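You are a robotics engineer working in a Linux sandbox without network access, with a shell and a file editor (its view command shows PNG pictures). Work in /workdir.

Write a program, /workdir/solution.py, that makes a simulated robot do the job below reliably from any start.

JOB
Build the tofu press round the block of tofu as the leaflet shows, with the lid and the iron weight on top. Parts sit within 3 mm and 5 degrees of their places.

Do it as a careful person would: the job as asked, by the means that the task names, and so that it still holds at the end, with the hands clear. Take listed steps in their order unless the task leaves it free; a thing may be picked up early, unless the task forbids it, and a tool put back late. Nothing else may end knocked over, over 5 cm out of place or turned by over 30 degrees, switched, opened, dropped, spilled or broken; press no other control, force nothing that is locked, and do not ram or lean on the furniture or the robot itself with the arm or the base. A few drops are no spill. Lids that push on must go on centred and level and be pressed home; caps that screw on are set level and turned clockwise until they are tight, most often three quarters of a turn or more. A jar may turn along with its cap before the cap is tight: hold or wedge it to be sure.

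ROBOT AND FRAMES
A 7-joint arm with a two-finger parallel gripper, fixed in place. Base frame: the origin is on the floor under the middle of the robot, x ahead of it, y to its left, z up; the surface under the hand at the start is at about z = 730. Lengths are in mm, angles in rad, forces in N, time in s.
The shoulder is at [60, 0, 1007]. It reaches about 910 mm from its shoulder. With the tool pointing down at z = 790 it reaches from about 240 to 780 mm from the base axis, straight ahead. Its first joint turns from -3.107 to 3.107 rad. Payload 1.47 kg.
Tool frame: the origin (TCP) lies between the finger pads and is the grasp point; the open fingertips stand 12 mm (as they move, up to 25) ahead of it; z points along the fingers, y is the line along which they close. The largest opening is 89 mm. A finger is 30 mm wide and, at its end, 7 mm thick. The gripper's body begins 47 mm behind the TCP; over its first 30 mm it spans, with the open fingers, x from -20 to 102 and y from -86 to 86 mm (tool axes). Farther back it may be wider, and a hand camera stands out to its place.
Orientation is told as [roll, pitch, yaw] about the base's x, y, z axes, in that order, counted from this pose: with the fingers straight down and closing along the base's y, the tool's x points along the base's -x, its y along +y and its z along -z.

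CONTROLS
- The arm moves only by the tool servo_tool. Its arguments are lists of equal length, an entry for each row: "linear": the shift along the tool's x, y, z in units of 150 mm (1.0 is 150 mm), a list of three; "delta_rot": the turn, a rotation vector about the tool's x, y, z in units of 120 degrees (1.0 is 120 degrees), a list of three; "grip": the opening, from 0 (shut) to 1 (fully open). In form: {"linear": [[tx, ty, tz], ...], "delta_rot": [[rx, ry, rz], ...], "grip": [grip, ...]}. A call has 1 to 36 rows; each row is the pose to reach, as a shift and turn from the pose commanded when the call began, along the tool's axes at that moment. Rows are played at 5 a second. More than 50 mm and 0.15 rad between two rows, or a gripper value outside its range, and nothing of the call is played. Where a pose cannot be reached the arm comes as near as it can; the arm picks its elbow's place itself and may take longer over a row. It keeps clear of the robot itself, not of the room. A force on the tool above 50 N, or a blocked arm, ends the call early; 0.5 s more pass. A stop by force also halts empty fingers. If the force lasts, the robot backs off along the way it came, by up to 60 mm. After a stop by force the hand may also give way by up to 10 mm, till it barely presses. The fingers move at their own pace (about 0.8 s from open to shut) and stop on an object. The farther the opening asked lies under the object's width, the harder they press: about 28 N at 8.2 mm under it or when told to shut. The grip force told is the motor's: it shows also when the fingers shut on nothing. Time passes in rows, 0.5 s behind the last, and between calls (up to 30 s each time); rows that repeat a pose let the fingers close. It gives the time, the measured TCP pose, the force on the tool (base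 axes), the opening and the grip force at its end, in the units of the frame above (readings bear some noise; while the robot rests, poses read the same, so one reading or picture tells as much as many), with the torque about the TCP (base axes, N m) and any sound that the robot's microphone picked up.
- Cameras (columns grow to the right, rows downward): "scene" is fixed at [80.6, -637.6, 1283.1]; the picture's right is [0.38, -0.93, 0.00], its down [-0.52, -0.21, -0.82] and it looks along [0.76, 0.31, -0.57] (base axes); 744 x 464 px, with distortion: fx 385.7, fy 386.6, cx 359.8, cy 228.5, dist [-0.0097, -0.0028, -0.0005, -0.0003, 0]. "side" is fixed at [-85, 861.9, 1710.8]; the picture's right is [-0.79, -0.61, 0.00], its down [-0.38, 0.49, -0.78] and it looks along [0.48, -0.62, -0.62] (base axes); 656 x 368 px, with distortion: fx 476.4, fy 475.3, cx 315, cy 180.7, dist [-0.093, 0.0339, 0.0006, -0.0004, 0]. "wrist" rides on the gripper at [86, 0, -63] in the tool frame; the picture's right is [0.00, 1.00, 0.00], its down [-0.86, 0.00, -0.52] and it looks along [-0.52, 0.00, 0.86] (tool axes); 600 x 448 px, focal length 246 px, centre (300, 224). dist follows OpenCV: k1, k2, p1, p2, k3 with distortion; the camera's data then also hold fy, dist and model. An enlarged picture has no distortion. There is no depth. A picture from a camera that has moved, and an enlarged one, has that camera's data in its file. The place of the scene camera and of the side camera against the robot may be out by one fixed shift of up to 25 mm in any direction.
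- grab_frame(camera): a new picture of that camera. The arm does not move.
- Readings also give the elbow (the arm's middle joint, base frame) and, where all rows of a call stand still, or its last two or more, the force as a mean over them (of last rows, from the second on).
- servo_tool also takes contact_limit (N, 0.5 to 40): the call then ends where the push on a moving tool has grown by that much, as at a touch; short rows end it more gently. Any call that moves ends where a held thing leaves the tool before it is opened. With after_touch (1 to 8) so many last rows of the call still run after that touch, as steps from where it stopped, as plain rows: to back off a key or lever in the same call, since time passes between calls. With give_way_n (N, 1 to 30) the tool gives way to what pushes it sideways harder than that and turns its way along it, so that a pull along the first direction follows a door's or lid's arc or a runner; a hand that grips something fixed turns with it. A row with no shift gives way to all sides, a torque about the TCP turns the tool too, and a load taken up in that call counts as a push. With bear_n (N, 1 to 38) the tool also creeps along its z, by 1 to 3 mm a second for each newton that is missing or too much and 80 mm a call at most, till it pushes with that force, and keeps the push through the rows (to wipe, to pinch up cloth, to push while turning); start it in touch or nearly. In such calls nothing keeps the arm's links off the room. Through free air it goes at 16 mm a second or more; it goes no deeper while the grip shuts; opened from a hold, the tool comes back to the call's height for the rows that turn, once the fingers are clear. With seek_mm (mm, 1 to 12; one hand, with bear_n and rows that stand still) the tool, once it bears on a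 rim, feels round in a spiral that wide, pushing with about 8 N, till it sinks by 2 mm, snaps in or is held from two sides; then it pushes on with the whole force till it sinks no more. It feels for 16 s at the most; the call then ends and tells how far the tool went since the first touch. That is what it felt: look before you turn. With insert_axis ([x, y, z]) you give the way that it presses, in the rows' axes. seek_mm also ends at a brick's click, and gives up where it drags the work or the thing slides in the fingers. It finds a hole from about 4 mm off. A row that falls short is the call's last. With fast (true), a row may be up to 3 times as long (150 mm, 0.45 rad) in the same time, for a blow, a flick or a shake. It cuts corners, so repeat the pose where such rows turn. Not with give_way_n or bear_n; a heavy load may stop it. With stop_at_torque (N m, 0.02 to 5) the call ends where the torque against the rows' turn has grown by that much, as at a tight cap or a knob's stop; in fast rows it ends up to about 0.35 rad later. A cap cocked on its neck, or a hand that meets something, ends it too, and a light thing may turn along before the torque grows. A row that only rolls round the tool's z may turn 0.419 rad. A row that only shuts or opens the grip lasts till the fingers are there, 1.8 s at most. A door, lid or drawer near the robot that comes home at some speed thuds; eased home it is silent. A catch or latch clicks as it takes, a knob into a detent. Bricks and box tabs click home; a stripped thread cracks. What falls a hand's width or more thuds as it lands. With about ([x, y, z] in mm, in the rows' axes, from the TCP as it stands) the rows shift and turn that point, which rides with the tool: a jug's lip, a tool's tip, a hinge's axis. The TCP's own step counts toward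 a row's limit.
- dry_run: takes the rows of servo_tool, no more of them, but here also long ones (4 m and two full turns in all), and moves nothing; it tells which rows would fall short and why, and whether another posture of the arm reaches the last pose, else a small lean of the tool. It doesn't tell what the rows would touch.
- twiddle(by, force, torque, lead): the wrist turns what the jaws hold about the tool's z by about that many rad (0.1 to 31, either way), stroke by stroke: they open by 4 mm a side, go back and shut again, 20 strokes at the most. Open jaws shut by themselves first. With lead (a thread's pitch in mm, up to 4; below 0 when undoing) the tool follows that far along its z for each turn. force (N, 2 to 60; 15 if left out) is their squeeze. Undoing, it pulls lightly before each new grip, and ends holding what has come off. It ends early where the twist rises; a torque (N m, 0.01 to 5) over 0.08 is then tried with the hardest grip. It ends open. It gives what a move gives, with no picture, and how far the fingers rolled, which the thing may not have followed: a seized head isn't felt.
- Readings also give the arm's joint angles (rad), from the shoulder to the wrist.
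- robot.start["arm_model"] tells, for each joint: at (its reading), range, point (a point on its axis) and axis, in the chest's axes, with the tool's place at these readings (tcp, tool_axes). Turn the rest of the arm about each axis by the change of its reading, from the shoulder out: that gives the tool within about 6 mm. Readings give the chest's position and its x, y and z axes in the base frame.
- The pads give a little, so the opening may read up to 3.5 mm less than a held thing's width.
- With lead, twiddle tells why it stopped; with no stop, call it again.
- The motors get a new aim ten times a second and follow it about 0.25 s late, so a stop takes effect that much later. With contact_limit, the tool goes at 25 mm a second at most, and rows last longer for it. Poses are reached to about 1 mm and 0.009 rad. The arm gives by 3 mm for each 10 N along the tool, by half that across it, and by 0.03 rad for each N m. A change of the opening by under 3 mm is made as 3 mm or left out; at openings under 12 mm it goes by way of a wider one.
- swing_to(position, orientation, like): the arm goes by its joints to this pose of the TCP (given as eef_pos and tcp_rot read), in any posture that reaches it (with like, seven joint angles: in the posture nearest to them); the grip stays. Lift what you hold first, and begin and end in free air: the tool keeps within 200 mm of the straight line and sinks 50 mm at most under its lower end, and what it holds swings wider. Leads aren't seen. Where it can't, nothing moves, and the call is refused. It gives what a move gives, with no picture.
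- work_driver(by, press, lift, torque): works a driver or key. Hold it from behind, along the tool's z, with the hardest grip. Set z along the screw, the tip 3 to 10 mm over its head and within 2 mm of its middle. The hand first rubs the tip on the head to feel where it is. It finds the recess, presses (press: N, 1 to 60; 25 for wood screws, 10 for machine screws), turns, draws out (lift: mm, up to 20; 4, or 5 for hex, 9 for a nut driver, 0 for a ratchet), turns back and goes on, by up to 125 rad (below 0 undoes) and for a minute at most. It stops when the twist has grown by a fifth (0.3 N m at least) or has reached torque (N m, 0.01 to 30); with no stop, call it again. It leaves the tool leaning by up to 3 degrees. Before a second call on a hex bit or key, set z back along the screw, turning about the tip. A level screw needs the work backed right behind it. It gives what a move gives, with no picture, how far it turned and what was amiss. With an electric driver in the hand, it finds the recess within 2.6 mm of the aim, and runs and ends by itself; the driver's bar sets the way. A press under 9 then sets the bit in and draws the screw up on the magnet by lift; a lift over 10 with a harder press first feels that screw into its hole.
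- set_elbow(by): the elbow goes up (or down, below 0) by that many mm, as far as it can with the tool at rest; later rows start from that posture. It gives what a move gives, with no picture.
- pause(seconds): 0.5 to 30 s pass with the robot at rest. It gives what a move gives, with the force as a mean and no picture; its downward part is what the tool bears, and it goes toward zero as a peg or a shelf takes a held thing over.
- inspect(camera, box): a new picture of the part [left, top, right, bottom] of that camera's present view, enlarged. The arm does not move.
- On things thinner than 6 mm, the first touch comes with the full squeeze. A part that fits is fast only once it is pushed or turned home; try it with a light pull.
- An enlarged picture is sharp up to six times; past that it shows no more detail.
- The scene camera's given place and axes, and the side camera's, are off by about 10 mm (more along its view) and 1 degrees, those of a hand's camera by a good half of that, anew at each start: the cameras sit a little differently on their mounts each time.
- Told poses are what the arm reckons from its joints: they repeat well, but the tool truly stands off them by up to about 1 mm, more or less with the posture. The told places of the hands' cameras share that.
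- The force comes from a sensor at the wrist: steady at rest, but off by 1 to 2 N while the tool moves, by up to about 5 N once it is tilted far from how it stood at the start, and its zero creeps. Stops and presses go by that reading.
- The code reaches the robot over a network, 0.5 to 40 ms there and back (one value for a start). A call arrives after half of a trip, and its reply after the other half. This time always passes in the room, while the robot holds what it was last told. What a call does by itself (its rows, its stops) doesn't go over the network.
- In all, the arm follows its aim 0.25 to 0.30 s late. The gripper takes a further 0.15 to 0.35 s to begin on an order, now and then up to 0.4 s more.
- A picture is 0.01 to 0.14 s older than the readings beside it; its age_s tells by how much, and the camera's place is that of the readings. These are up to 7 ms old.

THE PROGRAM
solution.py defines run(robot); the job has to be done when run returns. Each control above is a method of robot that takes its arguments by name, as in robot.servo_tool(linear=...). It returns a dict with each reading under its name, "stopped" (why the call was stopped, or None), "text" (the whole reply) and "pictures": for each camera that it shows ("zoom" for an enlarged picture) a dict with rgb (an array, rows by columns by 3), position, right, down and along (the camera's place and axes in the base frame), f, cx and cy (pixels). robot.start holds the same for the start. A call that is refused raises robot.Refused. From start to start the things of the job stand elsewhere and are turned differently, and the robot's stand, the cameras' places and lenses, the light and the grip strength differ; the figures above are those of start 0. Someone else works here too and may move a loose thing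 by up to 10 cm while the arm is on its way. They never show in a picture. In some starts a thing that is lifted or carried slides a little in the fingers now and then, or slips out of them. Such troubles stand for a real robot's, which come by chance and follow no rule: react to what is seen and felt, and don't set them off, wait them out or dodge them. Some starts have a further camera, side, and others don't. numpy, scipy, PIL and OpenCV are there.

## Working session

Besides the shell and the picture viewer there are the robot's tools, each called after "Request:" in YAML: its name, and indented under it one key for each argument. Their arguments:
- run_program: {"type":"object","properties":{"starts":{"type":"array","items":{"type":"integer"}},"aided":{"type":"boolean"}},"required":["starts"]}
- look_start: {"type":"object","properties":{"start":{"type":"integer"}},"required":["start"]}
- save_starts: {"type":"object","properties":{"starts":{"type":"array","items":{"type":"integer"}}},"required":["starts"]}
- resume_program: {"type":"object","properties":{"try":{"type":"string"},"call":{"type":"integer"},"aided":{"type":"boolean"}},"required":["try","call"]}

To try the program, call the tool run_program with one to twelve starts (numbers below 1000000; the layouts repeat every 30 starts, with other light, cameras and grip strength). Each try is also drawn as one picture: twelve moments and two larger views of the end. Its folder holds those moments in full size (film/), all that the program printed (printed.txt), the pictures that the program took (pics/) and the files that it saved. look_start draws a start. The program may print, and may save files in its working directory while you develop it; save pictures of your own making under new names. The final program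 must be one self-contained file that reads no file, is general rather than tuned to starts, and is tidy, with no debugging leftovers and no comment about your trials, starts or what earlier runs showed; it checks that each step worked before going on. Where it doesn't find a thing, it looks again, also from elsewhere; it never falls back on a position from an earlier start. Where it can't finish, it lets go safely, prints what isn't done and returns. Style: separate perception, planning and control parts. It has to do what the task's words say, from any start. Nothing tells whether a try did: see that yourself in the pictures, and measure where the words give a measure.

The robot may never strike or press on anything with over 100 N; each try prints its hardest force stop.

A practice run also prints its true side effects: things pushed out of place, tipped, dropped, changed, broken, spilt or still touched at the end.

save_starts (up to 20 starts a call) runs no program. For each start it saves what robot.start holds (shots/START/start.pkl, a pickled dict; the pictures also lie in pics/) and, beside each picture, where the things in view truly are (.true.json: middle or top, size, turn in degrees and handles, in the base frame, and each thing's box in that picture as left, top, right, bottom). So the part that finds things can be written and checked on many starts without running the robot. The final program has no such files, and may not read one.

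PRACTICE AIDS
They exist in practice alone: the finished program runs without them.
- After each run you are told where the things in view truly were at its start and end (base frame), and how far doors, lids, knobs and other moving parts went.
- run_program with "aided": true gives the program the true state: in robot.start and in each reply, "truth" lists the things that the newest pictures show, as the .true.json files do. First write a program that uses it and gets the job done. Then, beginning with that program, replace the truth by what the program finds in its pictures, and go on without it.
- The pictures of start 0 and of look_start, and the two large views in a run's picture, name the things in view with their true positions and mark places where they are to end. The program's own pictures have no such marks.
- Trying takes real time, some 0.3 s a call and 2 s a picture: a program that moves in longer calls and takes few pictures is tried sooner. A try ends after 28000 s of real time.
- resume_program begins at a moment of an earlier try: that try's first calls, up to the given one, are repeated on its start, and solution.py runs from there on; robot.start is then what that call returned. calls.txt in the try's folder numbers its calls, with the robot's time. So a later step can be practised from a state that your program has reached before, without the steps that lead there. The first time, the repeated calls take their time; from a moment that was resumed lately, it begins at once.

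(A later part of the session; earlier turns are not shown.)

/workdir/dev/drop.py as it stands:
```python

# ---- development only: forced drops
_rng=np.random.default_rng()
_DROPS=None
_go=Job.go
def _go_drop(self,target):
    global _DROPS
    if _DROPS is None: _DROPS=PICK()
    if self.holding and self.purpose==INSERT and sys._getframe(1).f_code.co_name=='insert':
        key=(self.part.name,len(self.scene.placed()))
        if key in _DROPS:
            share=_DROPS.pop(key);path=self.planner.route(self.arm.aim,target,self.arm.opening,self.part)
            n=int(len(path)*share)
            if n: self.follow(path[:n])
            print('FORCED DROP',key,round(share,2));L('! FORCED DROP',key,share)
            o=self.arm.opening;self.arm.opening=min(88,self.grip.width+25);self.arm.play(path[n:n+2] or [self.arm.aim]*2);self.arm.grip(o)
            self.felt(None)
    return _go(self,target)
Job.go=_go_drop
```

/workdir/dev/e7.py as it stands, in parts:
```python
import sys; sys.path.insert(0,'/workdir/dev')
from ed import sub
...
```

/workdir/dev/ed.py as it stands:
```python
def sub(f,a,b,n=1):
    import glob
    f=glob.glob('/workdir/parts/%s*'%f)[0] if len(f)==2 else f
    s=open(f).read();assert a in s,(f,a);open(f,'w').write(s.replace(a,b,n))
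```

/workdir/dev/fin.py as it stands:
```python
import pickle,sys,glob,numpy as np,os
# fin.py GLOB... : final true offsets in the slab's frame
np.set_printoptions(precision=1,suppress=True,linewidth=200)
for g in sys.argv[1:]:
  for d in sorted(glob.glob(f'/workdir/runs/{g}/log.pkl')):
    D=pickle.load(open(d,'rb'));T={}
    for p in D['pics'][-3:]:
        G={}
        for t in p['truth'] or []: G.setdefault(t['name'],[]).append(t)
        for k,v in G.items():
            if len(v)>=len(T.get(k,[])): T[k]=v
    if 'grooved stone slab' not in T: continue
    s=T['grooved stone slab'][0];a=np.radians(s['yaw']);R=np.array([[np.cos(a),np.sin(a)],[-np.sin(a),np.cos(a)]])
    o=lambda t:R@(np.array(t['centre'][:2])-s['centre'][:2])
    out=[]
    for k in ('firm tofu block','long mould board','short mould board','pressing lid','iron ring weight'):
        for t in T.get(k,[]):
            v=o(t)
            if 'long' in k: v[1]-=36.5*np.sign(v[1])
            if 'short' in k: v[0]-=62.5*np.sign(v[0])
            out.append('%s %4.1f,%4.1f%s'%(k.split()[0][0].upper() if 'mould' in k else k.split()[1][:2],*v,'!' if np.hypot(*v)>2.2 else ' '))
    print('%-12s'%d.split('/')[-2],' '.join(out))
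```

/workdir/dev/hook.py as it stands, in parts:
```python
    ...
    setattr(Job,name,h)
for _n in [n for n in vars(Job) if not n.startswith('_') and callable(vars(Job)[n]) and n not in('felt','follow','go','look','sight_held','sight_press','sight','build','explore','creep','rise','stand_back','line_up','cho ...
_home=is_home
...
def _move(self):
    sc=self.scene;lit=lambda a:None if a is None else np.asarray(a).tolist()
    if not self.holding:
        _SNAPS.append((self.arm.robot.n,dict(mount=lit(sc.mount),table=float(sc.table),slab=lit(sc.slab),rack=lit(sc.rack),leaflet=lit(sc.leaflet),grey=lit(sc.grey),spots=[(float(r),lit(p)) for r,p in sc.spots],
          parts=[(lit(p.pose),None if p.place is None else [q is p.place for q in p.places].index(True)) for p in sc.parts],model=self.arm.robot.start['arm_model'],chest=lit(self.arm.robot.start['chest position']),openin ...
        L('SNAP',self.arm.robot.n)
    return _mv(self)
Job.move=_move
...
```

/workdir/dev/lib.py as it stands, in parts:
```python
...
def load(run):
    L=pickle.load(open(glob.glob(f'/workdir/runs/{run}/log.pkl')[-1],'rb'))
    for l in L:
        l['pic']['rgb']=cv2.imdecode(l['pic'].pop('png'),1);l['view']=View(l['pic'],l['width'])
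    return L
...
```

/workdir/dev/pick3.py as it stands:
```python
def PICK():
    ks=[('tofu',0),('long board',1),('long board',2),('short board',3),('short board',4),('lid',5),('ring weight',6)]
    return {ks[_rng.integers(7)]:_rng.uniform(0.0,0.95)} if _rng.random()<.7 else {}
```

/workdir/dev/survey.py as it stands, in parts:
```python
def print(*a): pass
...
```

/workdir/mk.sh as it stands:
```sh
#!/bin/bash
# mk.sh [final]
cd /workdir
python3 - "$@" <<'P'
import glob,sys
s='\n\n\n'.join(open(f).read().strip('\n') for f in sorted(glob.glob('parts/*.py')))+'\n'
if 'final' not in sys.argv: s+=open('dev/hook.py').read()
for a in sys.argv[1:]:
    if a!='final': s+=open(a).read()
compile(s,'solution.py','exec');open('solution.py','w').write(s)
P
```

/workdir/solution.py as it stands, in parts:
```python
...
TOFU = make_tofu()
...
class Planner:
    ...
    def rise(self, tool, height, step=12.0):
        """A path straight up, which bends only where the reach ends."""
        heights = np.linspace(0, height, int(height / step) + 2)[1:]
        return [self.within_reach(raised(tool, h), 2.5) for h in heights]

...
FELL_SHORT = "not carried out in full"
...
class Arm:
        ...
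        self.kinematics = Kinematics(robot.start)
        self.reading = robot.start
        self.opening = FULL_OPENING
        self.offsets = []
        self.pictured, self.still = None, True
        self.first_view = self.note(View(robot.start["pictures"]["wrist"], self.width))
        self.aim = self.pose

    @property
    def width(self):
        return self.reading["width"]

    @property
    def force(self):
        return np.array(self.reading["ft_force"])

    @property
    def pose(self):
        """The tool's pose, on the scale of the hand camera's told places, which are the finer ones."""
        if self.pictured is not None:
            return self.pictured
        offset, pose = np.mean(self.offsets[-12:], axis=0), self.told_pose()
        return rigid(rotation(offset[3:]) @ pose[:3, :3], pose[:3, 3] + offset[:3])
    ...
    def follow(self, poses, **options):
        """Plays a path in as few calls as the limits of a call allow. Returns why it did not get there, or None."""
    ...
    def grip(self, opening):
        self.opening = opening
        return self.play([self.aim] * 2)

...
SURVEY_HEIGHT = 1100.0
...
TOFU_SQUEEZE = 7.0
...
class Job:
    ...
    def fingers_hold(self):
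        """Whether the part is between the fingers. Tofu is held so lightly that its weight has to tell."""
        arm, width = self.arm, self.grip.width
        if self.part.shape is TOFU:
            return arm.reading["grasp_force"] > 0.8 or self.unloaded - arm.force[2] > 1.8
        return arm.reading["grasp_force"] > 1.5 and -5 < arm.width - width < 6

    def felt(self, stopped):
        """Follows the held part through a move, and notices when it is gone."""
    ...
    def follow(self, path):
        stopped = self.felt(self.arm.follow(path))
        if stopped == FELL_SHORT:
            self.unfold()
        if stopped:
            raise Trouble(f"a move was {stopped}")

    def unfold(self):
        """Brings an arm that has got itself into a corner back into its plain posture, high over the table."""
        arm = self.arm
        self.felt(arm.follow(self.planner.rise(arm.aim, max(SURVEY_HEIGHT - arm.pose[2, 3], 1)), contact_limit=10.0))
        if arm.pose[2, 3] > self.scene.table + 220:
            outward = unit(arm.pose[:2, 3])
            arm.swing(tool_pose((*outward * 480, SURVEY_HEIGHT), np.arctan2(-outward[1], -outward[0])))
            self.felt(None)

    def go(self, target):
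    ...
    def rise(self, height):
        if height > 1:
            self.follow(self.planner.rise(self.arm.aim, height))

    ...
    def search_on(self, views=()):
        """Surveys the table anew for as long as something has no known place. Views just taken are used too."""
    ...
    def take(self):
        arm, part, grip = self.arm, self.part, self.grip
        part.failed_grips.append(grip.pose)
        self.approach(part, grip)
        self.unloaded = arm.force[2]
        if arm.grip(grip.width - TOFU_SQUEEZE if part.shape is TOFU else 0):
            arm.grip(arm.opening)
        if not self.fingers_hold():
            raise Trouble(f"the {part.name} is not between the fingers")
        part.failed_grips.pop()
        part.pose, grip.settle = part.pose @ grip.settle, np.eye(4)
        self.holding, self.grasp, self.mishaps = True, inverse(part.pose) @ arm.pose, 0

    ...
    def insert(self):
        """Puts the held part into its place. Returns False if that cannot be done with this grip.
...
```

Request:
run_program:
  starts: [93,94,100,101,102,103]
  aided: true

```text
start 93: the program ran to its end; ended at 461 s after 291 calls; force stops 0; side effects: none; picture: runs/053_start93/film.png
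truly, at the start (base frame, mm): grooved stone slab middle [511.0, -15.0, 743.0], turned 173.0 degrees; firm tofu block middle [746.0, 31.0, 754.0], turned 111.0 degrees; long mould board middle [637.0, 244.0, 777.0], turned -115.0 degrees; short mould board middle [542.0, 288.0, 773.0], turned -115.0 degrees; long mould board middle [684.0, 223.0, 777.0], turned -115.0 degrees; short mould board middle [590.0, 266.0, 773.0], turned -115.0 degrees; pressing lid middle [842.0, -353.0, 765.0], turned -172.0 degrees; iron ring weight middle [664.0, -271.0, 745.0], turned 110.0 degrees; blue tofu plate middle [555.0, -240.0, 734.0], turned -90.0 degrees
truly, at the end (base frame, mm): grooved stone slab middle [511.0, -15.0, 743.0], turned 173.0 degrees; firm tofu block middle [512.0, -15.0, 780.0], turned 173.0 degrees; long mould board middle [507.0, -51.0, 787.0], turned 172.0 degrees; short mould board middle [573.0, -23.0, 791.0], turned -98.0 degrees; long mould board middle [516.0, 21.0, 787.0], turned 172.0 degrees; short mould board middle [450.0, -6.0, 791.0], turned -97.0 degrees; pressing lid middle [512.0, -14.0, 839.0], turned 173.0 degrees; iron ring weight middle [512.0, -15.0, 831.0], turned -146.0 degrees; blue tofu plate middle [555.0, -240.0, 734.0], turned -90.0 degrees; board holder middle [613.0, 255.0, 740.0], turned -115.0 degrees; leaflet middle [921.0, -52.0, 863.0], turned -88.0 degrees
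Done: the press is built, with the lid and the weight on top.

start 94: the program ran to its end; ended at 469 s after 304 calls; force stops 0; side effects: none; picture: runs/053_start94/film.png
truly, at the start (base frame, mm): grooved stone slab middle [580.0, 90.0, 743.0], turned -90.0 degrees; firm tofu block middle [377.0, -43.0, 754.0], turned -30.0 degrees; long mould board middle [561.0, 328.0, 777.0], turned -76.0 degrees; short mould board middle [460.0, 303.0, 773.0], turned -76.0 degrees; long mould board middle [612.0, 341.0, 777.0], turned -76.0 degrees; short mould board middle [511.0, 316.0, 773.0], turned -76.0 degrees; pressing lid middle [742.0, 116.0, 765.0], turned -62.0 degrees; iron ring weight middle [737.0, -301.0, 745.0], turned 43.0 degrees; blue tofu plate middle [555.0, -140.0, 734.0], turned -90.0 degrees
truly, at the end (base frame, mm): grooved stone slab middle [580.0, 90.0, 743.0], turned -90.0 degrees; firm tofu block middle [581.0, 90.0, 780.0], turned 90.0 degrees; long mould board middle [617.0, 90.0, 787.0], turned -90.0 degrees; short mould board middle [580.0, 27.0, 791.0], turned -180.0 degrees; long mould board middle [544.0, 90.0, 787.0], turned -90.0 degrees; short mould board middle [580.0, 152.0, 791.0], turned -180.0 degrees; pressing lid middle [580.0, 91.0, 839.0], turned -91.0 degrees; iron ring weight middle [580.0, 90.0, 831.0], turned 66.0 degrees; blue tofu plate middle [555.0, -140.0, 734.0], turned -90.0 degrees; board holder middle [535.0, 322.0, 740.0], turned -76.0 degrees; leaflet middle [919.0, 11.0, 863.0], turned -91.0 degrees
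Trying again: the tofu is not where it was.
Done: the press is built, with the lid and the weight on top.

start 100: the program ran to its end; ended at 436 s after 290 calls; force stops 0; side effects: none; picture: runs/053_start100/film.png
truly, at the start (base frame, mm): grooved stone slab middle [540.0, 57.0, 743.0], turned 101.0 degrees; firm tofu block middle [736.0, 165.0, 754.0], turned 9.0 degrees; long mould board middle [548.0, 326.0, 777.0], turned -111.0 degrees; short mould board middle [451.0, 364.0, 773.0], turned -111.0 degrees; long mould board middle [597.0, 307.0, 777.0], turned -111.0 degrees; short mould board middle [500.0, 345.0, 773.0], turned -111.0 degrees; pressing lid middle [732.0, -82.0, 765.0], turned 138.0 degrees; iron ring weight middle [349.0, -49.0, 745.0], turned 89.0 degrees; blue tofu plate middle [555.0, -190.0, 734.0], turned -90.0 degrees
truly, at the end (base frame, mm): grooved stone slab middle [540.0, 57.0, 743.0], turned 101.0 degrees; firm tofu block middle [540.0, 58.0, 780.0], turned -79.0 degrees; long mould board middle [576.0, 64.0, 787.0], turned 100.0 degrees; short mould board middle [528.0, 118.0, 791.0], turned -169.0 degrees; long mould board middle [504.0, 51.0, 787.0], turned 100.0 degrees; short mould board middle [551.0, -4.0, 791.0], turned -169.0 degrees; pressing lid middle [540.0, 57.0, 839.0], turned 99.0 degrees; iron ring weight middle [540.0, 57.0, 831.0], turned 110.0 degrees; blue tofu plate middle [555.0, -190.0, 734.0], turned -90.0 degrees; board holder middle [526.0, 335.0, 740.0], turned -112.0 degrees; leaflet middle [953.0, 61.0, 863.0], turned -91.0 degrees
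Done: the press is built, with the lid and the weight on top.

start 101: the program ran to its end; ended at 462 s after 298 calls; force stops 0; side effects: none; picture: runs/053_start101/film.png
truly, at the start (base frame, mm): grooved stone slab middle [626.0, 92.0, 743.0], turned 118.0 degrees; firm tofu block middle [511.0, -214.0, 763.0], turned 94.0 degrees; long mould board middle [636.0, 381.0, 777.0], turned -57.0 degrees; short mould board middle [549.0, 324.0, 773.0], turned -57.0 degrees; long mould board middle [679.0, 409.0, 777.0], turned -57.0 degrees; short mould board middle [592.0, 352.0, 773.0], turned -57.0 degrees; pressing lid middle [715.0, -134.0, 765.0], turned -109.0 degrees; iron ring weight middle [511.0, -378.0, 745.0], turned 34.0 degrees; board holder middle [614.0, 367.0, 740.0], turned -57.0 degrees
truly, at the end (base frame, mm): grooved stone slab middle [626.0, 92.0, 743.0], turned 118.0 degrees; firm tofu block middle [627.0, 92.0, 780.0], turned 118.0 degrees; long mould board middle [658.0, 109.0, 787.0], turned 118.0 degrees; short mould board middle [655.0, 37.0, 791.0], turned -151.0 degrees; long mould board middle [594.0, 75.0, 787.0], turned 118.0 degrees; short mould board middle [596.0, 147.0, 791.0], turned -152.0 degrees; pressing lid middle [626.0, 91.0, 839.0], turned -62.0 degrees; iron ring weight middle [626.0, 91.0, 831.0], turned 103.0 degrees; leaflet middle [919.0, 207.0, 863.0], turned -83.0 degrees; blue tofu plate middle [519.0, -168.0, 734.0], turned -96.0 degrees; board holder middle [614.0, 366.0, 740.0], turned -57.0 degrees
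Done: the press is built, with the lid and the weight on top.

start 102: the program ran to its end; ended at 512 s after 316 calls; force stops 0; side effects: none; picture: runs/053_start102/film.png
truly, at the start (base frame, mm): grooved stone slab middle [670.0, 34.0, 743.0], turned -6.0 degrees; firm tofu block middle [525.0, -252.0, 759.0], turned 89.0 degrees; long mould board middle [689.0, 245.0, 777.0], turned -79.0 degrees; short mould board middle [587.0, 225.0, 773.0], turned -79.0 degrees; long mould board middle [741.0, 254.0, 777.0], turned -79.0 degrees; short mould board middle [638.0, 235.0, 773.0], turned -79.0 degrees; pressing lid middle [740.0, -202.0, 765.0], turned 10.0 degrees; iron ring weight middle [353.0, -25.0, 745.0], turned 148.0 degrees; blue tofu plate middle [603.0, -239.0, 734.0], turned -92.0 degrees; board holder middle [664.0, 240.0, 740.0], turned -79.0 degrees
truly, at the end (base frame, mm): grooved stone slab middle [670.0, 34.0, 743.0], turned -6.0 degrees; firm tofu block middle [669.0, 34.0, 780.0], turned 174.0 degrees; long mould board middle [673.0, 70.0, 787.0], turned 174.0 degrees; short mould board middle [731.0, 27.0, 791.0], turned -96.0 degrees; long mould board middle [665.0, -3.0, 787.0], turned -6.0 degrees; short mould board middle [607.0, 40.0, 791.0], turned -96.0 degrees; pressing lid middle [670.0, 33.0, 839.0], turned -6.0 degrees; iron ring weight middle [670.0, 34.0, 831.0], turned -113.0 degrees; leaflet middle [943.0, 58.0, 863.0], turned -91.0 degrees; board holder middle [664.0, 240.0, 740.0], turned -79.0 degrees; blue tofu plate middle [603.0, -239.0, 734.0], turned -92.0 degrees
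Trying again: the short board slipped out of the fingers.
Done: the press is built, with the lid and the weight on top.

start 103: the program ran to its end; ended at 567 s after 370 calls; force stops 0; side effects: none; picture: runs/053_start103/film.png
truly, at the start (base frame, mm): grooved stone slab middle [574.0, 1.0, 743.0], turned 104.0 degrees; firm tofu block middle [493.0, -263.0, 760.0], turned 154.0 degrees; long mould board middle [621.0, 275.0, 777.0], turned -114.0 degrees; short mould board middle [526.0, 318.0, 773.0], turned -114.0 degrees; long mould board middle [668.0, 254.0, 777.0], turned -114.0 degrees; short mould board middle [573.0, 297.0, 773.0], turned -114.0 degrees; pressing lid middle [747.0, -110.0, 765.0], turned 62.0 degrees; iron ring weight middle [745.0, -303.0, 745.0], turned -85.0 degrees; blue tofu plate middle [585.0, -270.0, 734.0], turned -77.0 degrees
truly, at the end (base frame, mm): grooved stone slab middle [574.0, 1.0, 743.0], turned 104.0 degrees; firm tofu block middle [574.0, 2.0, 780.0], turned 103.0 degrees; long mould board middle [610.0, 9.0, 787.0], turned 104.0 degrees; short mould board middle [589.0, -60.0, 791.0], turned -166.0 degrees; long mould board middle [539.0, -8.0, 787.0], turned 104.0 degrees; short mould board middle [560.0, 61.0, 791.0], turned -166.0 degrees; pressing lid middle [574.0, 1.0, 839.0], turned 103.0 degrees; iron ring weight middle [575.0, 1.0, 831.0], turned -38.0 degrees; blue tofu plate middle [585.0, -270.0, 735.0], turned -77.0 degrees; board holder middle [596.0, 286.0, 740.0], turned -114.0 degrees; leaflet middle [942.0, 41.0, 863.0], turned -93.0 degrees
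Trying again: the tofu is not between the fingers.
Trying again: the ring weight slipped out of the fingers.
Trying again: the ring weight slipped out of the fingers.
Done: the press is built, with the lid and the weight on top.
```

```bash
cd /workdir; python3 dev/t50.py '053*'; python3 dev/fin.py '053*' | grep '!'; cat > dev/jj.py <<'E'
import numpy as np,glob,sys
np.set_printoptions(precision=1,suppress=True,linewidth=200)
for d in sorted(glob.glob(f'/workdir/runs/{sys.argv[1]}/joints.npy')):
    J=np.load(d);az=np.arctan2(J[:,9],J[:,8]);dev=(J[:,1]-az+np.pi)%(2*np.pi)-np.pi
    print(d.split('/')[-2],'max|j1-az| %.1f at #%d, max|j3| %.1f max|j5| %.1f min elbow z %.0f'%(np.abs(dev).max(),J[np.abs(dev).argmax(),0],np.abs(J[:,3]).max(),np.abs(J[:,5]).max(),J[:,13].min()))
    if len(sys.argv)>2:
        for r in J[(J[:,0]>=int(sys.argv[2]))&(J[:,0]<=int(sys.argv[3]))]: print(int(r[0]),r[1:8],r[8:11].round(),r[11:].round())
    else: print('   j3:',J[::12,3])
E
python3 dev/jj.py '053*'; ./sm 053_start103 | cut -c1-140 | head -8
```

```text
12 picks; swing sd 0.16000000000000003 wiggled 3 retried 0
053_start100 off 20 pitch 0 sw 7.78 z 13.1 wig 0 seats 1
053_start102 off 20 pitch 0 sw 3.36 z -3.1 wig 1 seats 1
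053_start103 off 20 pitch 0 sw 8.78 z 12.9 wig 0 seats 1
off-centre: [(20, 7.8, 0), (20, -0.0, 0), (20, 0.2, 0), (20, 0.1, 1), (20, 3.4, 1), (20, 0.1, 0), (20, 0.2, 0), (20, 8.8, 0), (20, 0.3, 0), (20, 0.1, 0), (20, -0.0, 1), (20, 0.2, 0)]
053_start100 max|j1-az| 2.7 at #229, max|j3| 2.4 max|j5| 0.9 min elbow z 1101
   j3: [-0.   0.4 -0.3 -0.8 -0.6 -2.  -2.  -2.  -1.9 -2.4 -1.5]
053_start101 max|j1-az| 0.5 at #263, max|j3| 0.6 max|j5| 0.5 min elbow z 1106
   j3: [ 0.   0.2  0.1 -0.1  0.3 -0.3 -0.3 -0.3 -0.4 -0.6 -0.3]
053_start102 max|j1-az| 1.4 at #1, max|j3| 0.9 max|j5| 0.6 min elbow z 1087
   j3: [-0.9  0.2  0.2  0.2 -0.   0.2  0.4  0.6  0.5  0.1  0.4  0.6]
053_start103 max|j1-az| 0.9 at #12, max|j3| 1.0 max|j5| 0.6 min elbow z 1064
   j3: [ 0.3  0.6  0.2  0.3 -0.1  0.1 -0.1 -0.4 -0.4 -0.4 -0.4 -0.4 -0.4 -0.1]
053_start93 max|j1-az| 2.8 at #251, max|j3| 2.6 max|j5| 1.5 min elbow z 1004
   j3: [ 0.5  0.4 -0.1 -0.3 -0.2 -0.4 -0.5 -0.6 -1.6 -2.6 -1.8]
053_start94 max|j1-az| 1.3 at #1, max|j3| 1.2 max|j5| 0.7 min elbow z 1088
   j3: [0.8 0.4 0.5 0.9 0.8 1.  0.8 0.8 0.5 0.5 0.4]
== 053_start103
> survey 
> take tofu insert w56.0 grasp (0.0 0.0 -16.4 | 0.0 0.0 0.0) spare 225 [490.2 -262.9 782.4]
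! Trouble in take the tofu is not between the fingers
> take_stock tofu
> views_round tofu
> take tofu insert w56.0 grasp (0.7 0.0 -13.7 | 0.0 15.0 0.0) spare 164 [490.4 -262.6 783.1]
  HOME seat tofu True (0.6 -1.2 -1.1 | 0.0 0.6 0.1)
```

```bash
cd /workdir; python3 dev/jj.py 053_start100 84 135 | cut -c1-100; python3 dev/jj.py 053_start93 205 262 | cut -c1-100; ./cl 053_start103 28 46 f | cut -c1-170
```

```text
053_start100 max|j1-az| 2.7 at #229, max|j3| 2.4 max|j5| 0.9 min elbow z 1101
84 [ 0.8  0.3 -0.8  1.9  0.2  1.1  1.3] [579.  44. 929.] [ 167.   58. 1279.]
87 [ 0.8  0.3 -0.8  1.9  0.3  1.   1.3] [579.  44. 903.] [ 175.   65. 1274.]
91 [ 0.7  0.3 -0.8  1.9  0.3  1.   1.2] [580.  42. 908.] [ 179.   60. 1273.]
95 [ 0.7  0.4 -0.7  2.   0.4  0.9  1.2] [580.  42. 852.] [ 199.   73. 1260.]
99 [ 0.7  0.4 -0.7  2.   0.4  0.9  1.1] [580.  42. 838.] [ 204.   76. 1256.]
100 [ 0.7  0.4 -0.7  2.   0.4  0.9  1.1] [580.  42. 838.] [ 204.   76. 1256.]
104 [ 0.7  0.4 -0.7  2.   0.4  0.9  1.1] [580.  42. 838.] [ 204.   76. 1256.]
105 [ 0.7  0.4 -0.7  2.   0.4  0.9  1.1] [580.  42. 838.] [ 204.   76. 1256.]
106 [ 0.7  0.4 -0.7  1.9  0.4  1.   1.2] [580.  40. 869.] [ 193.   68. 1265.]
107 [ 0.7  0.3 -0.7  1.9  0.3  1.1  1.2] [580.  39. 913.] [ 178.   57. 1274.]
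110 [ 0.8 -0.4 -0.7  2.5 -0.4  0.7  0.2] [474.  45. 943.] [  29.  -87. 1290.]
113 [ 0.9  0.7 -0.6  1.3  0.4  1.3 -0.9] [604. 324. 944.] [ 212.  156. 1210.]
116 [ 1.   0.7 -0.6  1.4  0.4  1.1 -0.9] [603. 325. 874.] [ 215.  169. 1197.]
119 [ 0.9  0.8 -0.6  1.4  0.4  1.  -0.9] [604. 325. 824.] [ 224.  176. 1183.]
120 [ 0.9  0.8 -0.6  1.4  0.4  1.  -0.9] [604. 326. 824.] [ 224.  176. 1182.]
121 [ 0.9  0.7 -0.6  1.3  0.4  1.3 -0.9] [603. 325. 935.] [ 212.  158. 1209.]
124 [ 1.7  0.3 -1.7  2.2  0.4  1.   1.2] [506.  30. 929.] [ 103.   92. 1287.]
127 [ 1.6  0.3 -1.6  2.2  0.4  1.   1.2] [507.  30. 904.] [ 112.   91. 1286.]
131 [ 1.3  0.4 -1.3  2.3  0.5  0.8  1.1] [507.  30. 848.] [ 136.  105. 1275.]
135 [ 1.3  0.4 -1.2  2.3  0.5  0.8  1.1] [507.  29. 834.] [ 144.  110. 1271.]
053_start93 max|j1-az| 2.8 at #251, max|j3| 2.6 max|j5| 1.5 min elbow z 1004
207 [ 0.6 -0.  -0.6  2.5 -0.   0.7 -1.4] [450.  -7. 833.] [ 101.   -8. 1302.]
208 [ 0.6 -0.  -0.6  2.5 -0.   0.7 -1.4] [450.  -7. 833.] [ 101.   -8. 1302.]
212 [ 0.6 -0.  -0.6  2.5 -0.   0.7 -1.4] [450.  -7. 833.] [ 101.   -8. 1302.]
213 [ 0.6 -0.  -0.6  2.5 -0.   0.7 -1.4] [450.  -7. 833.] [ 101.   -8. 1302.]
214 [ 0.6 -0.1 -0.6  2.5 -0.1  0.8 -1.4] [450.  -8. 864.] [  80.  -21. 1303.]
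215 [ 0.5 -0.2 -0.5  2.4 -0.1  0.9 -1.3] [450.  -8. 908.] [  56.  -34. 1303.]
218 [ 0.5 -0.  -0.8  2.1  0.3  1.1 -1.9] [503. -81. 942.] [ 108.  -17. 1300.]
221 [ 0.1  0.9 -0.7  1.4  1.5  0.4 -1. ] [ 758. -319.  871.] [ 323.   -0. 1146.]
224 [ 0.   1.2 -0.7  1.1  1.4  0.4 -0.8] [ 803. -338.  822.] [ 348.  -31. 1075.]
227 [-0.1  1.5 -0.8  0.7  1.3  0.4 -0.6] [ 837. -352.  787.] [ 349.  -72. 1004.]
228 [-0.1  1.4 -0.8  0.7  1.3  0.4 -0.6] [ 837. -352.  787.] [ 349.  -72. 1004.]
229 [-0.1  1.2 -0.9  0.8  1.2  0.6 -0.6] [ 837. -351.  906.] [ 346.  -57. 1069.]
232 [ 2.   1.  -1.7  2.6  1.1  0.4  0.1] [506. -11. 946.] [   7.  249. 1161.]
235 [ 1.9  1.  -1.6  2.6  1.1  0.4  0.1] [507. -10. 921.] [  18.  250. 1163.]
239 [ 1.9  1.  -1.5  2.6  1.2  0.2  0.1] [506. -11. 891.] [  35.  247. 1171.]
243 [ 1.8  0.9 -1.4  2.6  1.4  0.1 -0. ] [507. -11. 861.] [  61.  241. 1182.]
244 [ 1.8  0.9 -1.4  2.6  1.4  0.1 -0. ] [507. -11. 861.] [  61.  241. 1182.]
245 [ 1.8  0.9 -1.4  2.6  1.4  0.1 -0. ] [507. -11. 861.] [  61.  241. 1182.]
246 [ 2.   1.  -1.5  2.7  1.2  0.2  0.1] [490.   2. 882.] [  14.  248. 1165.]
247 [ 2.1  1.1 -1.7  2.7  1.1  0.4  0.2] [490.   2. 928.] [ -12.  249. 1153.]
248 [ 2.1  0.  -2.4  2.1  0.3  1.1 -1.9] [504. -81. 942.] [ 110.  -14. 1300.]
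251 [ 2.4 -0.8 -2.6  1.2 -0.4  1.2  0.1] [ 664. -270.  876.] [ 259. -145. 1174.]
254 [ 2.4 -0.9 -2.6  1.3 -0.4  1.1  0.2] [ 663. -271.  807.] [ 267. -158. 1152.]
257 [ 2.4 -1.  -2.6  1.3 -0.5  1.   0.2] [ 663. -271.  756.] [ 275. -165. 1131.]
258 [ 2.4 -1.  -2.6  1.3 -0.5  1.   0.2] [ 664. -271.  756.] [ 274. -166. 1131.]
259 [ 2.4 -0.8 -2.6  1.2 -0.4  1.2  0.1] [ 663. -271.  877.] [ 258. -147. 1173.]
262 [ 1.9  0.1 -1.9  2.2  0.1  1.  -1.5] [512. -16. 936.] [ 106.   18. 1301.]
 #28 r11 t52.8 pos [567.9 3.5 970.5] F [-0.3 -0.4 0.2] w 14.0 gf 0.0 
 #31 r17 t58.0 pos [570.5 92.7 952.1] F [-0.3 -0.1 0.3] w 14.0 gf 0.0 
 #34 r11 t62.0 pos [ 570. -101.8 922. ] F [-0.4 0.4 0.5] w 14.0 gf 0.1 
 fit72 sight_slab slab sc 0.86 n 311 [570.92 7.06 750.30] yaw 103.62 tilt 0.00 d (3.77 0.44 -5.70 | 0.00 0.00 0.76) true [574.0, 1.0, 743.0] 104.0 top 756.0
 fit73 sight_slab slab sc 0.88 n 311 [570.97 6.76 750.69] yaw 103.60 tilt 0.18 d (-0.30 0.02 0.39 | 0.09 0.16 -0.02) true [574.0, 1.0, 743.0] 104.0 top 756.0
 fit74 sight_slab slab sc 0.86 n 311 [570.92 7.05 750.30] yaw 103.62 tilt 0.00 d (13.20 -1.81 -16.52 | 0.00 0.00 0.76) true [574.0, 1.0, 743.0] 104.0 top 756.0
 fit75 sight_slab slab sc 0.87 n 311 [570.97 6.77 750.67] yaw 103.60 tilt 0.18 d (-0.28 0.01 0.37 | 0.09 0.15 -0.02) true [574.0, 1.0, 743.0] 104.0 top 756.0
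 fit76 sight_slab slab sc 0.86 n 311 [570.92 7.07 750.29] yaw 103.62 tilt 0.00 d (-5.66 2.68 5.11 | 0.00 0.00 0.76) true [574.0, 1.0, 743.0] 104.0 top 756.0
 fit77 sight_slab slab sc 0.88 n 311 [570.97 6.75 750.69] yaw 103.60 tilt 0.19 d (-0.32 0.02 0.41 | 0.11 0.15 -0.02) true [574.0, 1.0, 743.0] 104.0 top 756.0
 fit84 sight_slab slab sc 0.90 n 310 [570.13 0.91 748.21] yaw 103.39 tilt 0.00 d (0.39 2.02 -7.79 | 0.00 0.00 0.54) true [574.0, 1.0, 743.0] 104.0 top 756.0
 fit85 sight_slab slab sc 0.91 n 310 [570.14 1.01 748.31] yaw 103.39 tilt 0.36 d (0.10 -0.03 0.10 | 0.15 0.32 -0.00) true [574.0, 1.0, 743.0] 104.0 top 756.0
 fit86 sight_slab slab sc 0.90 n 310 [570.13 0.91 748.21] yaw 103.39 tilt 0.00 d (1.42 2.58 -19.21 | 0.00 0.00 0.54) true [574.0, 1.0, 743.0] 104.0 top 756.0
 fit87 sight_slab slab sc 0.91 n 310 [570.14 1.02 748.31] yaw 103.39 tilt 0.36 d (0.10 -0.03 0.10 | 0.15 0.32 -0.01) true [574.0, 1.0, 743.0] 104.0 top 756.0
 fit88 sight_slab slab sc 0.90 n 310 [570.13 0.91 748.21] yaw 103.39 tilt 0.00 d (-0.65 1.44 3.63 | 0.00 0.00 0.54) true [574.0, 1.0, 743.0] 104.0 top 756.0
 fit89 sight_slab slab sc 0.91 n 310 [570.13 1.02 748.31] yaw 103.39 tilt 0.36 d (0.10 -0.03 0.11 | 0.16 0.33 -0.01) true [574.0, 1.0, 743.0] 104.0 top 756.0
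 fit96 sight_slab slab sc 0.91 n 315 [570.55 -2.05 748.58] yaw 103.42 tilt 0.00 d (0.41 4.15 -7.42 | -0.00 0.00 0.56) true [574.0, 1.0, 743.0] 104.0 top 756.0
 fit97 sight_slab slab sc 0.92 n 315 [570.59 -1.99 748.81] yaw 103.46 tilt 0.20 d (0.05 -0.05 0.24 | -0.07 0.19 0.04) true [574.0, 1.0, 743.0] 104.0 top 756.0
 fit98 sight_slab slab sc 0.91 n 315 [570.55 -2.05 748.59] yaw 103.42 tilt 0.00 d (1.03 8.03 -21.28 | -0.00 0.00 0.56) true [574.0, 1.0, 743.0] 104.0 top 756.0
 fit99 sight_slab slab sc 0.92 n 315 [570.59 -1.99 748.82] yaw 103.47 tilt 0.21 d (0.05 -0.05 0.23 | -0.06 0.20 0.05) true [574.0, 1.0, 743.0] 104.0 top 756.0
 fit100 sight_slab slab sc 0.91 n 315 [570.54 -2.05 748.57] yaw 103.42 tilt 0.00 d (-0.22 0.27 6.44 | -0.00 0.00 0.56) true [574.0, 1.0, 743.0] 104.0 top 756.0
 fit101 sight_slab slab sc 0.92 n 315 [570.59 -1.99 748.82] yaw 103.47 tilt 0.20 d (0.05 -0.06 0.25 | -0.07 0.19 0.05) true [574.0, 1.0, 743.0] 104.0 top 756.0
 fit108 sight_slab slab sc 0.91 n 311 [576.50 -4.85 750.02] yaw 103.58 tilt 0.00 d (-7.96 2.52 -5.98 | 0.00 -0.00 0.72) true [574.0, 1.0, 743.0] 104.0 top 756.0
 fit109 sight_slab slab sc 0.92 n 311 [576.49 -4.68 750.27] yaw 103.56 tilt 0.19 d (0.17 -0.03 0.25 | 0.01 -0.19 -0.02) true [574.0, 1.0, 743.0] 104.0 top 756.0
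 fit110 sight_slab slab sc 0.91 n 311 [576.50 -4.84 750.03] yaw 103.58 tilt 0.00 d (-17.51 4.34 -16.77 | 0.00 -0.00 0.72) true [574.0, 1.0, 743.0] 104.0 top 756.0
 fit111 sight_slab slab sc 0.92 n 311 [576.49 -4.67 750.28] yaw 103.57 tilt 0.20 d (0.17 -0.03 0.25 | 0.00 -0.20 -0.02) true [574.0, 1.0, 743.0] 104.0 top 756.0
 fit112 sight_slab slab sc 0.91 n 311 [576.50 -4.85 750.01] yaw 103.58 tilt 0.00 d (1.58 0.69 4.81 | 0.00 -0.00 0.72) true [574.0, 1.0, 743.0] 104.0 top 756.0
 fit113 sight_slab slab sc 0.92 n 311 [576.49 -4.69 750.26] yaw 103.56 tilt 0.19 d (0.16 -0.02 0.24 | -0.01 -0.19 -0.02) true [574.0, 1.0, 743.0] 104.0 top 756.0
 fit120 sight_slab slab sc 0.90 n 311 [576.43 1.88 748.26] yaw 103.36 tilt 0.00 d (1.05 0.53 -7.74 | -0.00 -0.00 0.50) true [574.0, 1.0, 743.0] 104.0 top 756.0
 fit121 sight_slab slab sc 0.91 n 311 [576.46 1.81 748.09] yaw 103.37 tilt 0.48 d (-0.07 -0.01 -0.17 | -0.28 -0.39 0.01) true [574.0, 1.0, 743.0] 104.0 top 756.0
 fit122 sight_slab slab sc 0.90 n 311 [576.43 1.88 748.27] yaw 103.35 tilt 0.00 d (3.85 -0.52 -20.86 | -0.00 -0.00 0.50) true [574.0, 1.0, 743.0] 104.0 top 756.0
 fit123 sight_slab slab sc 0.91 n 311 [576.46 1.81 748.08] yaw 103.37 tilt 0.48 d (-0.07 -0.01 -0.18 | -0.29 -0.39 0.02) true [574.0, 1.0, 743.0] 104.0 top 756.0
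 fit124 sight_slab slab sc 0.90 n 311 [576.43 1.88 748.25] yaw 103.36 tilt 0.00 d (-1.75 1.58 5.38 | -0.00 -0.00 0.50) true [574.0, 1.0, 743.0] 104.0 top 756.0
 fit125 sight_slab slab sc 0.91 n 311 [576.46 1.81 748.09] yaw 103.37 tilt 0.48 d (-0.07 -0.01 -0.16 | -0.27 -0.39 0.01) true [574.0, 1.0, 743.0] 104.0 top 756.0
 fit132 calibrate slab sc 0.74 n 2499 [573.65 1.11 755.59] yaw 103.58 tilt 0.00 d (0.00 -0.02 -0.05 | 0.00 -0.00 0.20)
 fit133 search leaflet sc 0.79 n 384 [846.23 47.73 728.23] yaw -93.32 tilt 0.00 d (-0.29 1.22 -1.37 | -0.00 0.00 -0.51)
 fit136 search rack sc 0.66 n 1918 [595.93 286.35 749.04] yaw -114.00 tilt 0.00 d (1.70 -0.94 -0.56 | -0.00 -0.00 0.94)
 fit139 search tofu sc 0.91 n 255 [490.23 -262.96 782.47] yaw 154.55 tilt 5.42 d (1.86 1.37 0.88 | -3.41 4.21 -0.32)
 fit145 track tofu sc 0.91 n 252 [490.24 -262.95 782.47] yaw 154.55 tilt 5.41 d (0.00 -0.01 0.00 | 0.00 -0.00 -0.01)
 fit146 search lid sc 0.66 n 396 [746.40 -109.72 740.79] yaw 61.86 tilt 0.04 d (-2.47 -0.09 -0.80 | -0.03 -0.02 0.28)
 fit152 track lid sc 0.65 n 396 [746.38 -109.75 740.76] yaw 61.82 tilt 0.14 d (-0.03 0.01 -0.03 | -0.11 -0.01 -0.04)
 fit153 track lid sc 0.66 n 396 [746.40 -109.75 740.80] yaw 61.82 tilt 0.03 d (-0.03 -0.01 0.01 | -0.03 -0.01 -0.04)
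 fit154 search ring weight sc 0.79 n 198 [745.25 -303.11 757.79] yaw 5.67 tilt 0.01 d (0.25 -0.61 -1.80 | -0.00 0.01 5.67)
 fit160 track ring weight sc 0.79 n 198 [745.34 -303.09 757.99] yaw 9.51 tilt 0.71 d (0.09 0.02 0.20 | -0.02 0.70 3.84)
 fit161 track ring weight sc 0.79 n 198 [745.27 -303.13 757.74] yaw 10.41 tilt 0.01 d (0.02 -0.02 -0.05 | -0.00 0.01 4.74)
SNAP 36
> take tofu insert w56.0 grasp (0.00 0.00 -16.42 | 0.00 0.00 0.00)(0.00 0.00 0.00 | 0.00 0.00 0.00) spare 225 [490.24 -262.95 782.47] yaw 154.55 tilt 5.41
 #37 r21 t78.6 pos [ 481.6 -265. 885.8] F [-0.4 0.1 0.4] w 88.3 gf 0.1 
 fit162 track tofu sc 0.98 n 76 [490.57 -263.20 781.82] yaw 154.48 tilt 5.64 d (-0.36 0.13 -0.67 | -0.47 -0.12 -0.07) true [493.0, -263.0, 760.0] 154.0 top 789.0
 #40 r5 t81.5 pos [ 488.5 -263.8 815. ] F [-0.1 -0.5 0.5] w 88.3 gf 0.1 
 fit163 track tofu sc 0.97 n 92 [490.45 -263.25 781.48] yaw 154.48 tilt 5.29 d (0.11 0.12 -0.33 | 0.43 -0.08 -0.00) true [493.0, -263.0, 760.0] 154.0 top 789.0
 #43 r13 cl3.0 t85.9 pos [ 491.8 -263.1 765.3] F [-0.3 -0.3 0.6] w 88.3 gf 0.0 
 #44 r2 t88.1 pos [ 491.5 -263.1 764.3] F [-0.3 0. 0.5] w 58.4 gf 0.0 
! Trouble in take the tofu is not between the fingers
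> recover tofu
 #45 r2 t89.7 pos [ 492. -262.2 765.4] F [ 0.2 -0.4 0.6] w 68.1 gf 0.0 
 #46 r10 cl10.0 t92.2 pos [ 488.9 -263.6 805.1] F [-0.2 -0.4 0.2] w 68.1 gf 0.0 
> take_stock tofu
> views_round tofu
```

```bash
cd /workdir; cat > /tmp/e.py <<'E'
import sys;sys.path.insert(0,'/workdir/dev')
from ed import sub
sub('80','''        arm = self.arm
        self.felt(arm.follow(self.planner.rise(arm.aim, max(SURVEY_HEIGHT - arm.pose[2, 3], 1)), contact_limit=10.0))
        if arm.pose[2, 3] > self.scene.table + 220:
''','''        arm = self.arm
        for _ in range(40):
            path = self.planner.rise(arm.aim, max(SURVEY_HEIGHT - arm.pose[2, 3], 1))
            if self.felt(arm.follow(path, contact_limit=10.0)) != FELL_SHORT or self.is_high():
                break
        if self.is_high():
''')
sub('80','''    def unfold(self):
        """Brings an arm that has got itself into a corner back into its plain posture, high over the table."""
''','''    def is_high(self):
        return self.arm.pose[2, 3] > self.scene.table + 220

    def unfold(self):
        """Brings a twisted arm back into its plain posture, high over the table. At a joint's end it rises bit by bit."""
''')
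sub('80','''        if arm.grip(grip.width - TOFU_SQUEEZE if part.shape is TOFU else 0):
''','''        if arm.grip(grip.width - TOFU_SQUEEZE if part.shape is TOFU else 0) or not self.fingers_hold():
''')
sub('80','''        if not self.holding:
            self.search_on()
''','''        if not self.holding:
            if self.arm.twisted:
                self.unfold()
            self.search_on()
''')
sub('70','''    @property
    def pose(self):''','''    @property
    def twisted(self):
        """Whether the upper arm has rolled so far that the joints may come to their ends."""
        return abs(self.reading["joint angles"][2]) > 1.3

    @property
    def pose(self):''')
E
python3 /tmp/e.py; sed -i "s/'felt','follow','go',/'felt','is_high','follow','go',/" dev/hook.py; sed -i 's/take_stock|survey/take_stock|unfold|survey/' sm; ./mk.sh dev/drop.py dev/pick3.py; grep -c . solution.py
```

```text
1992
```

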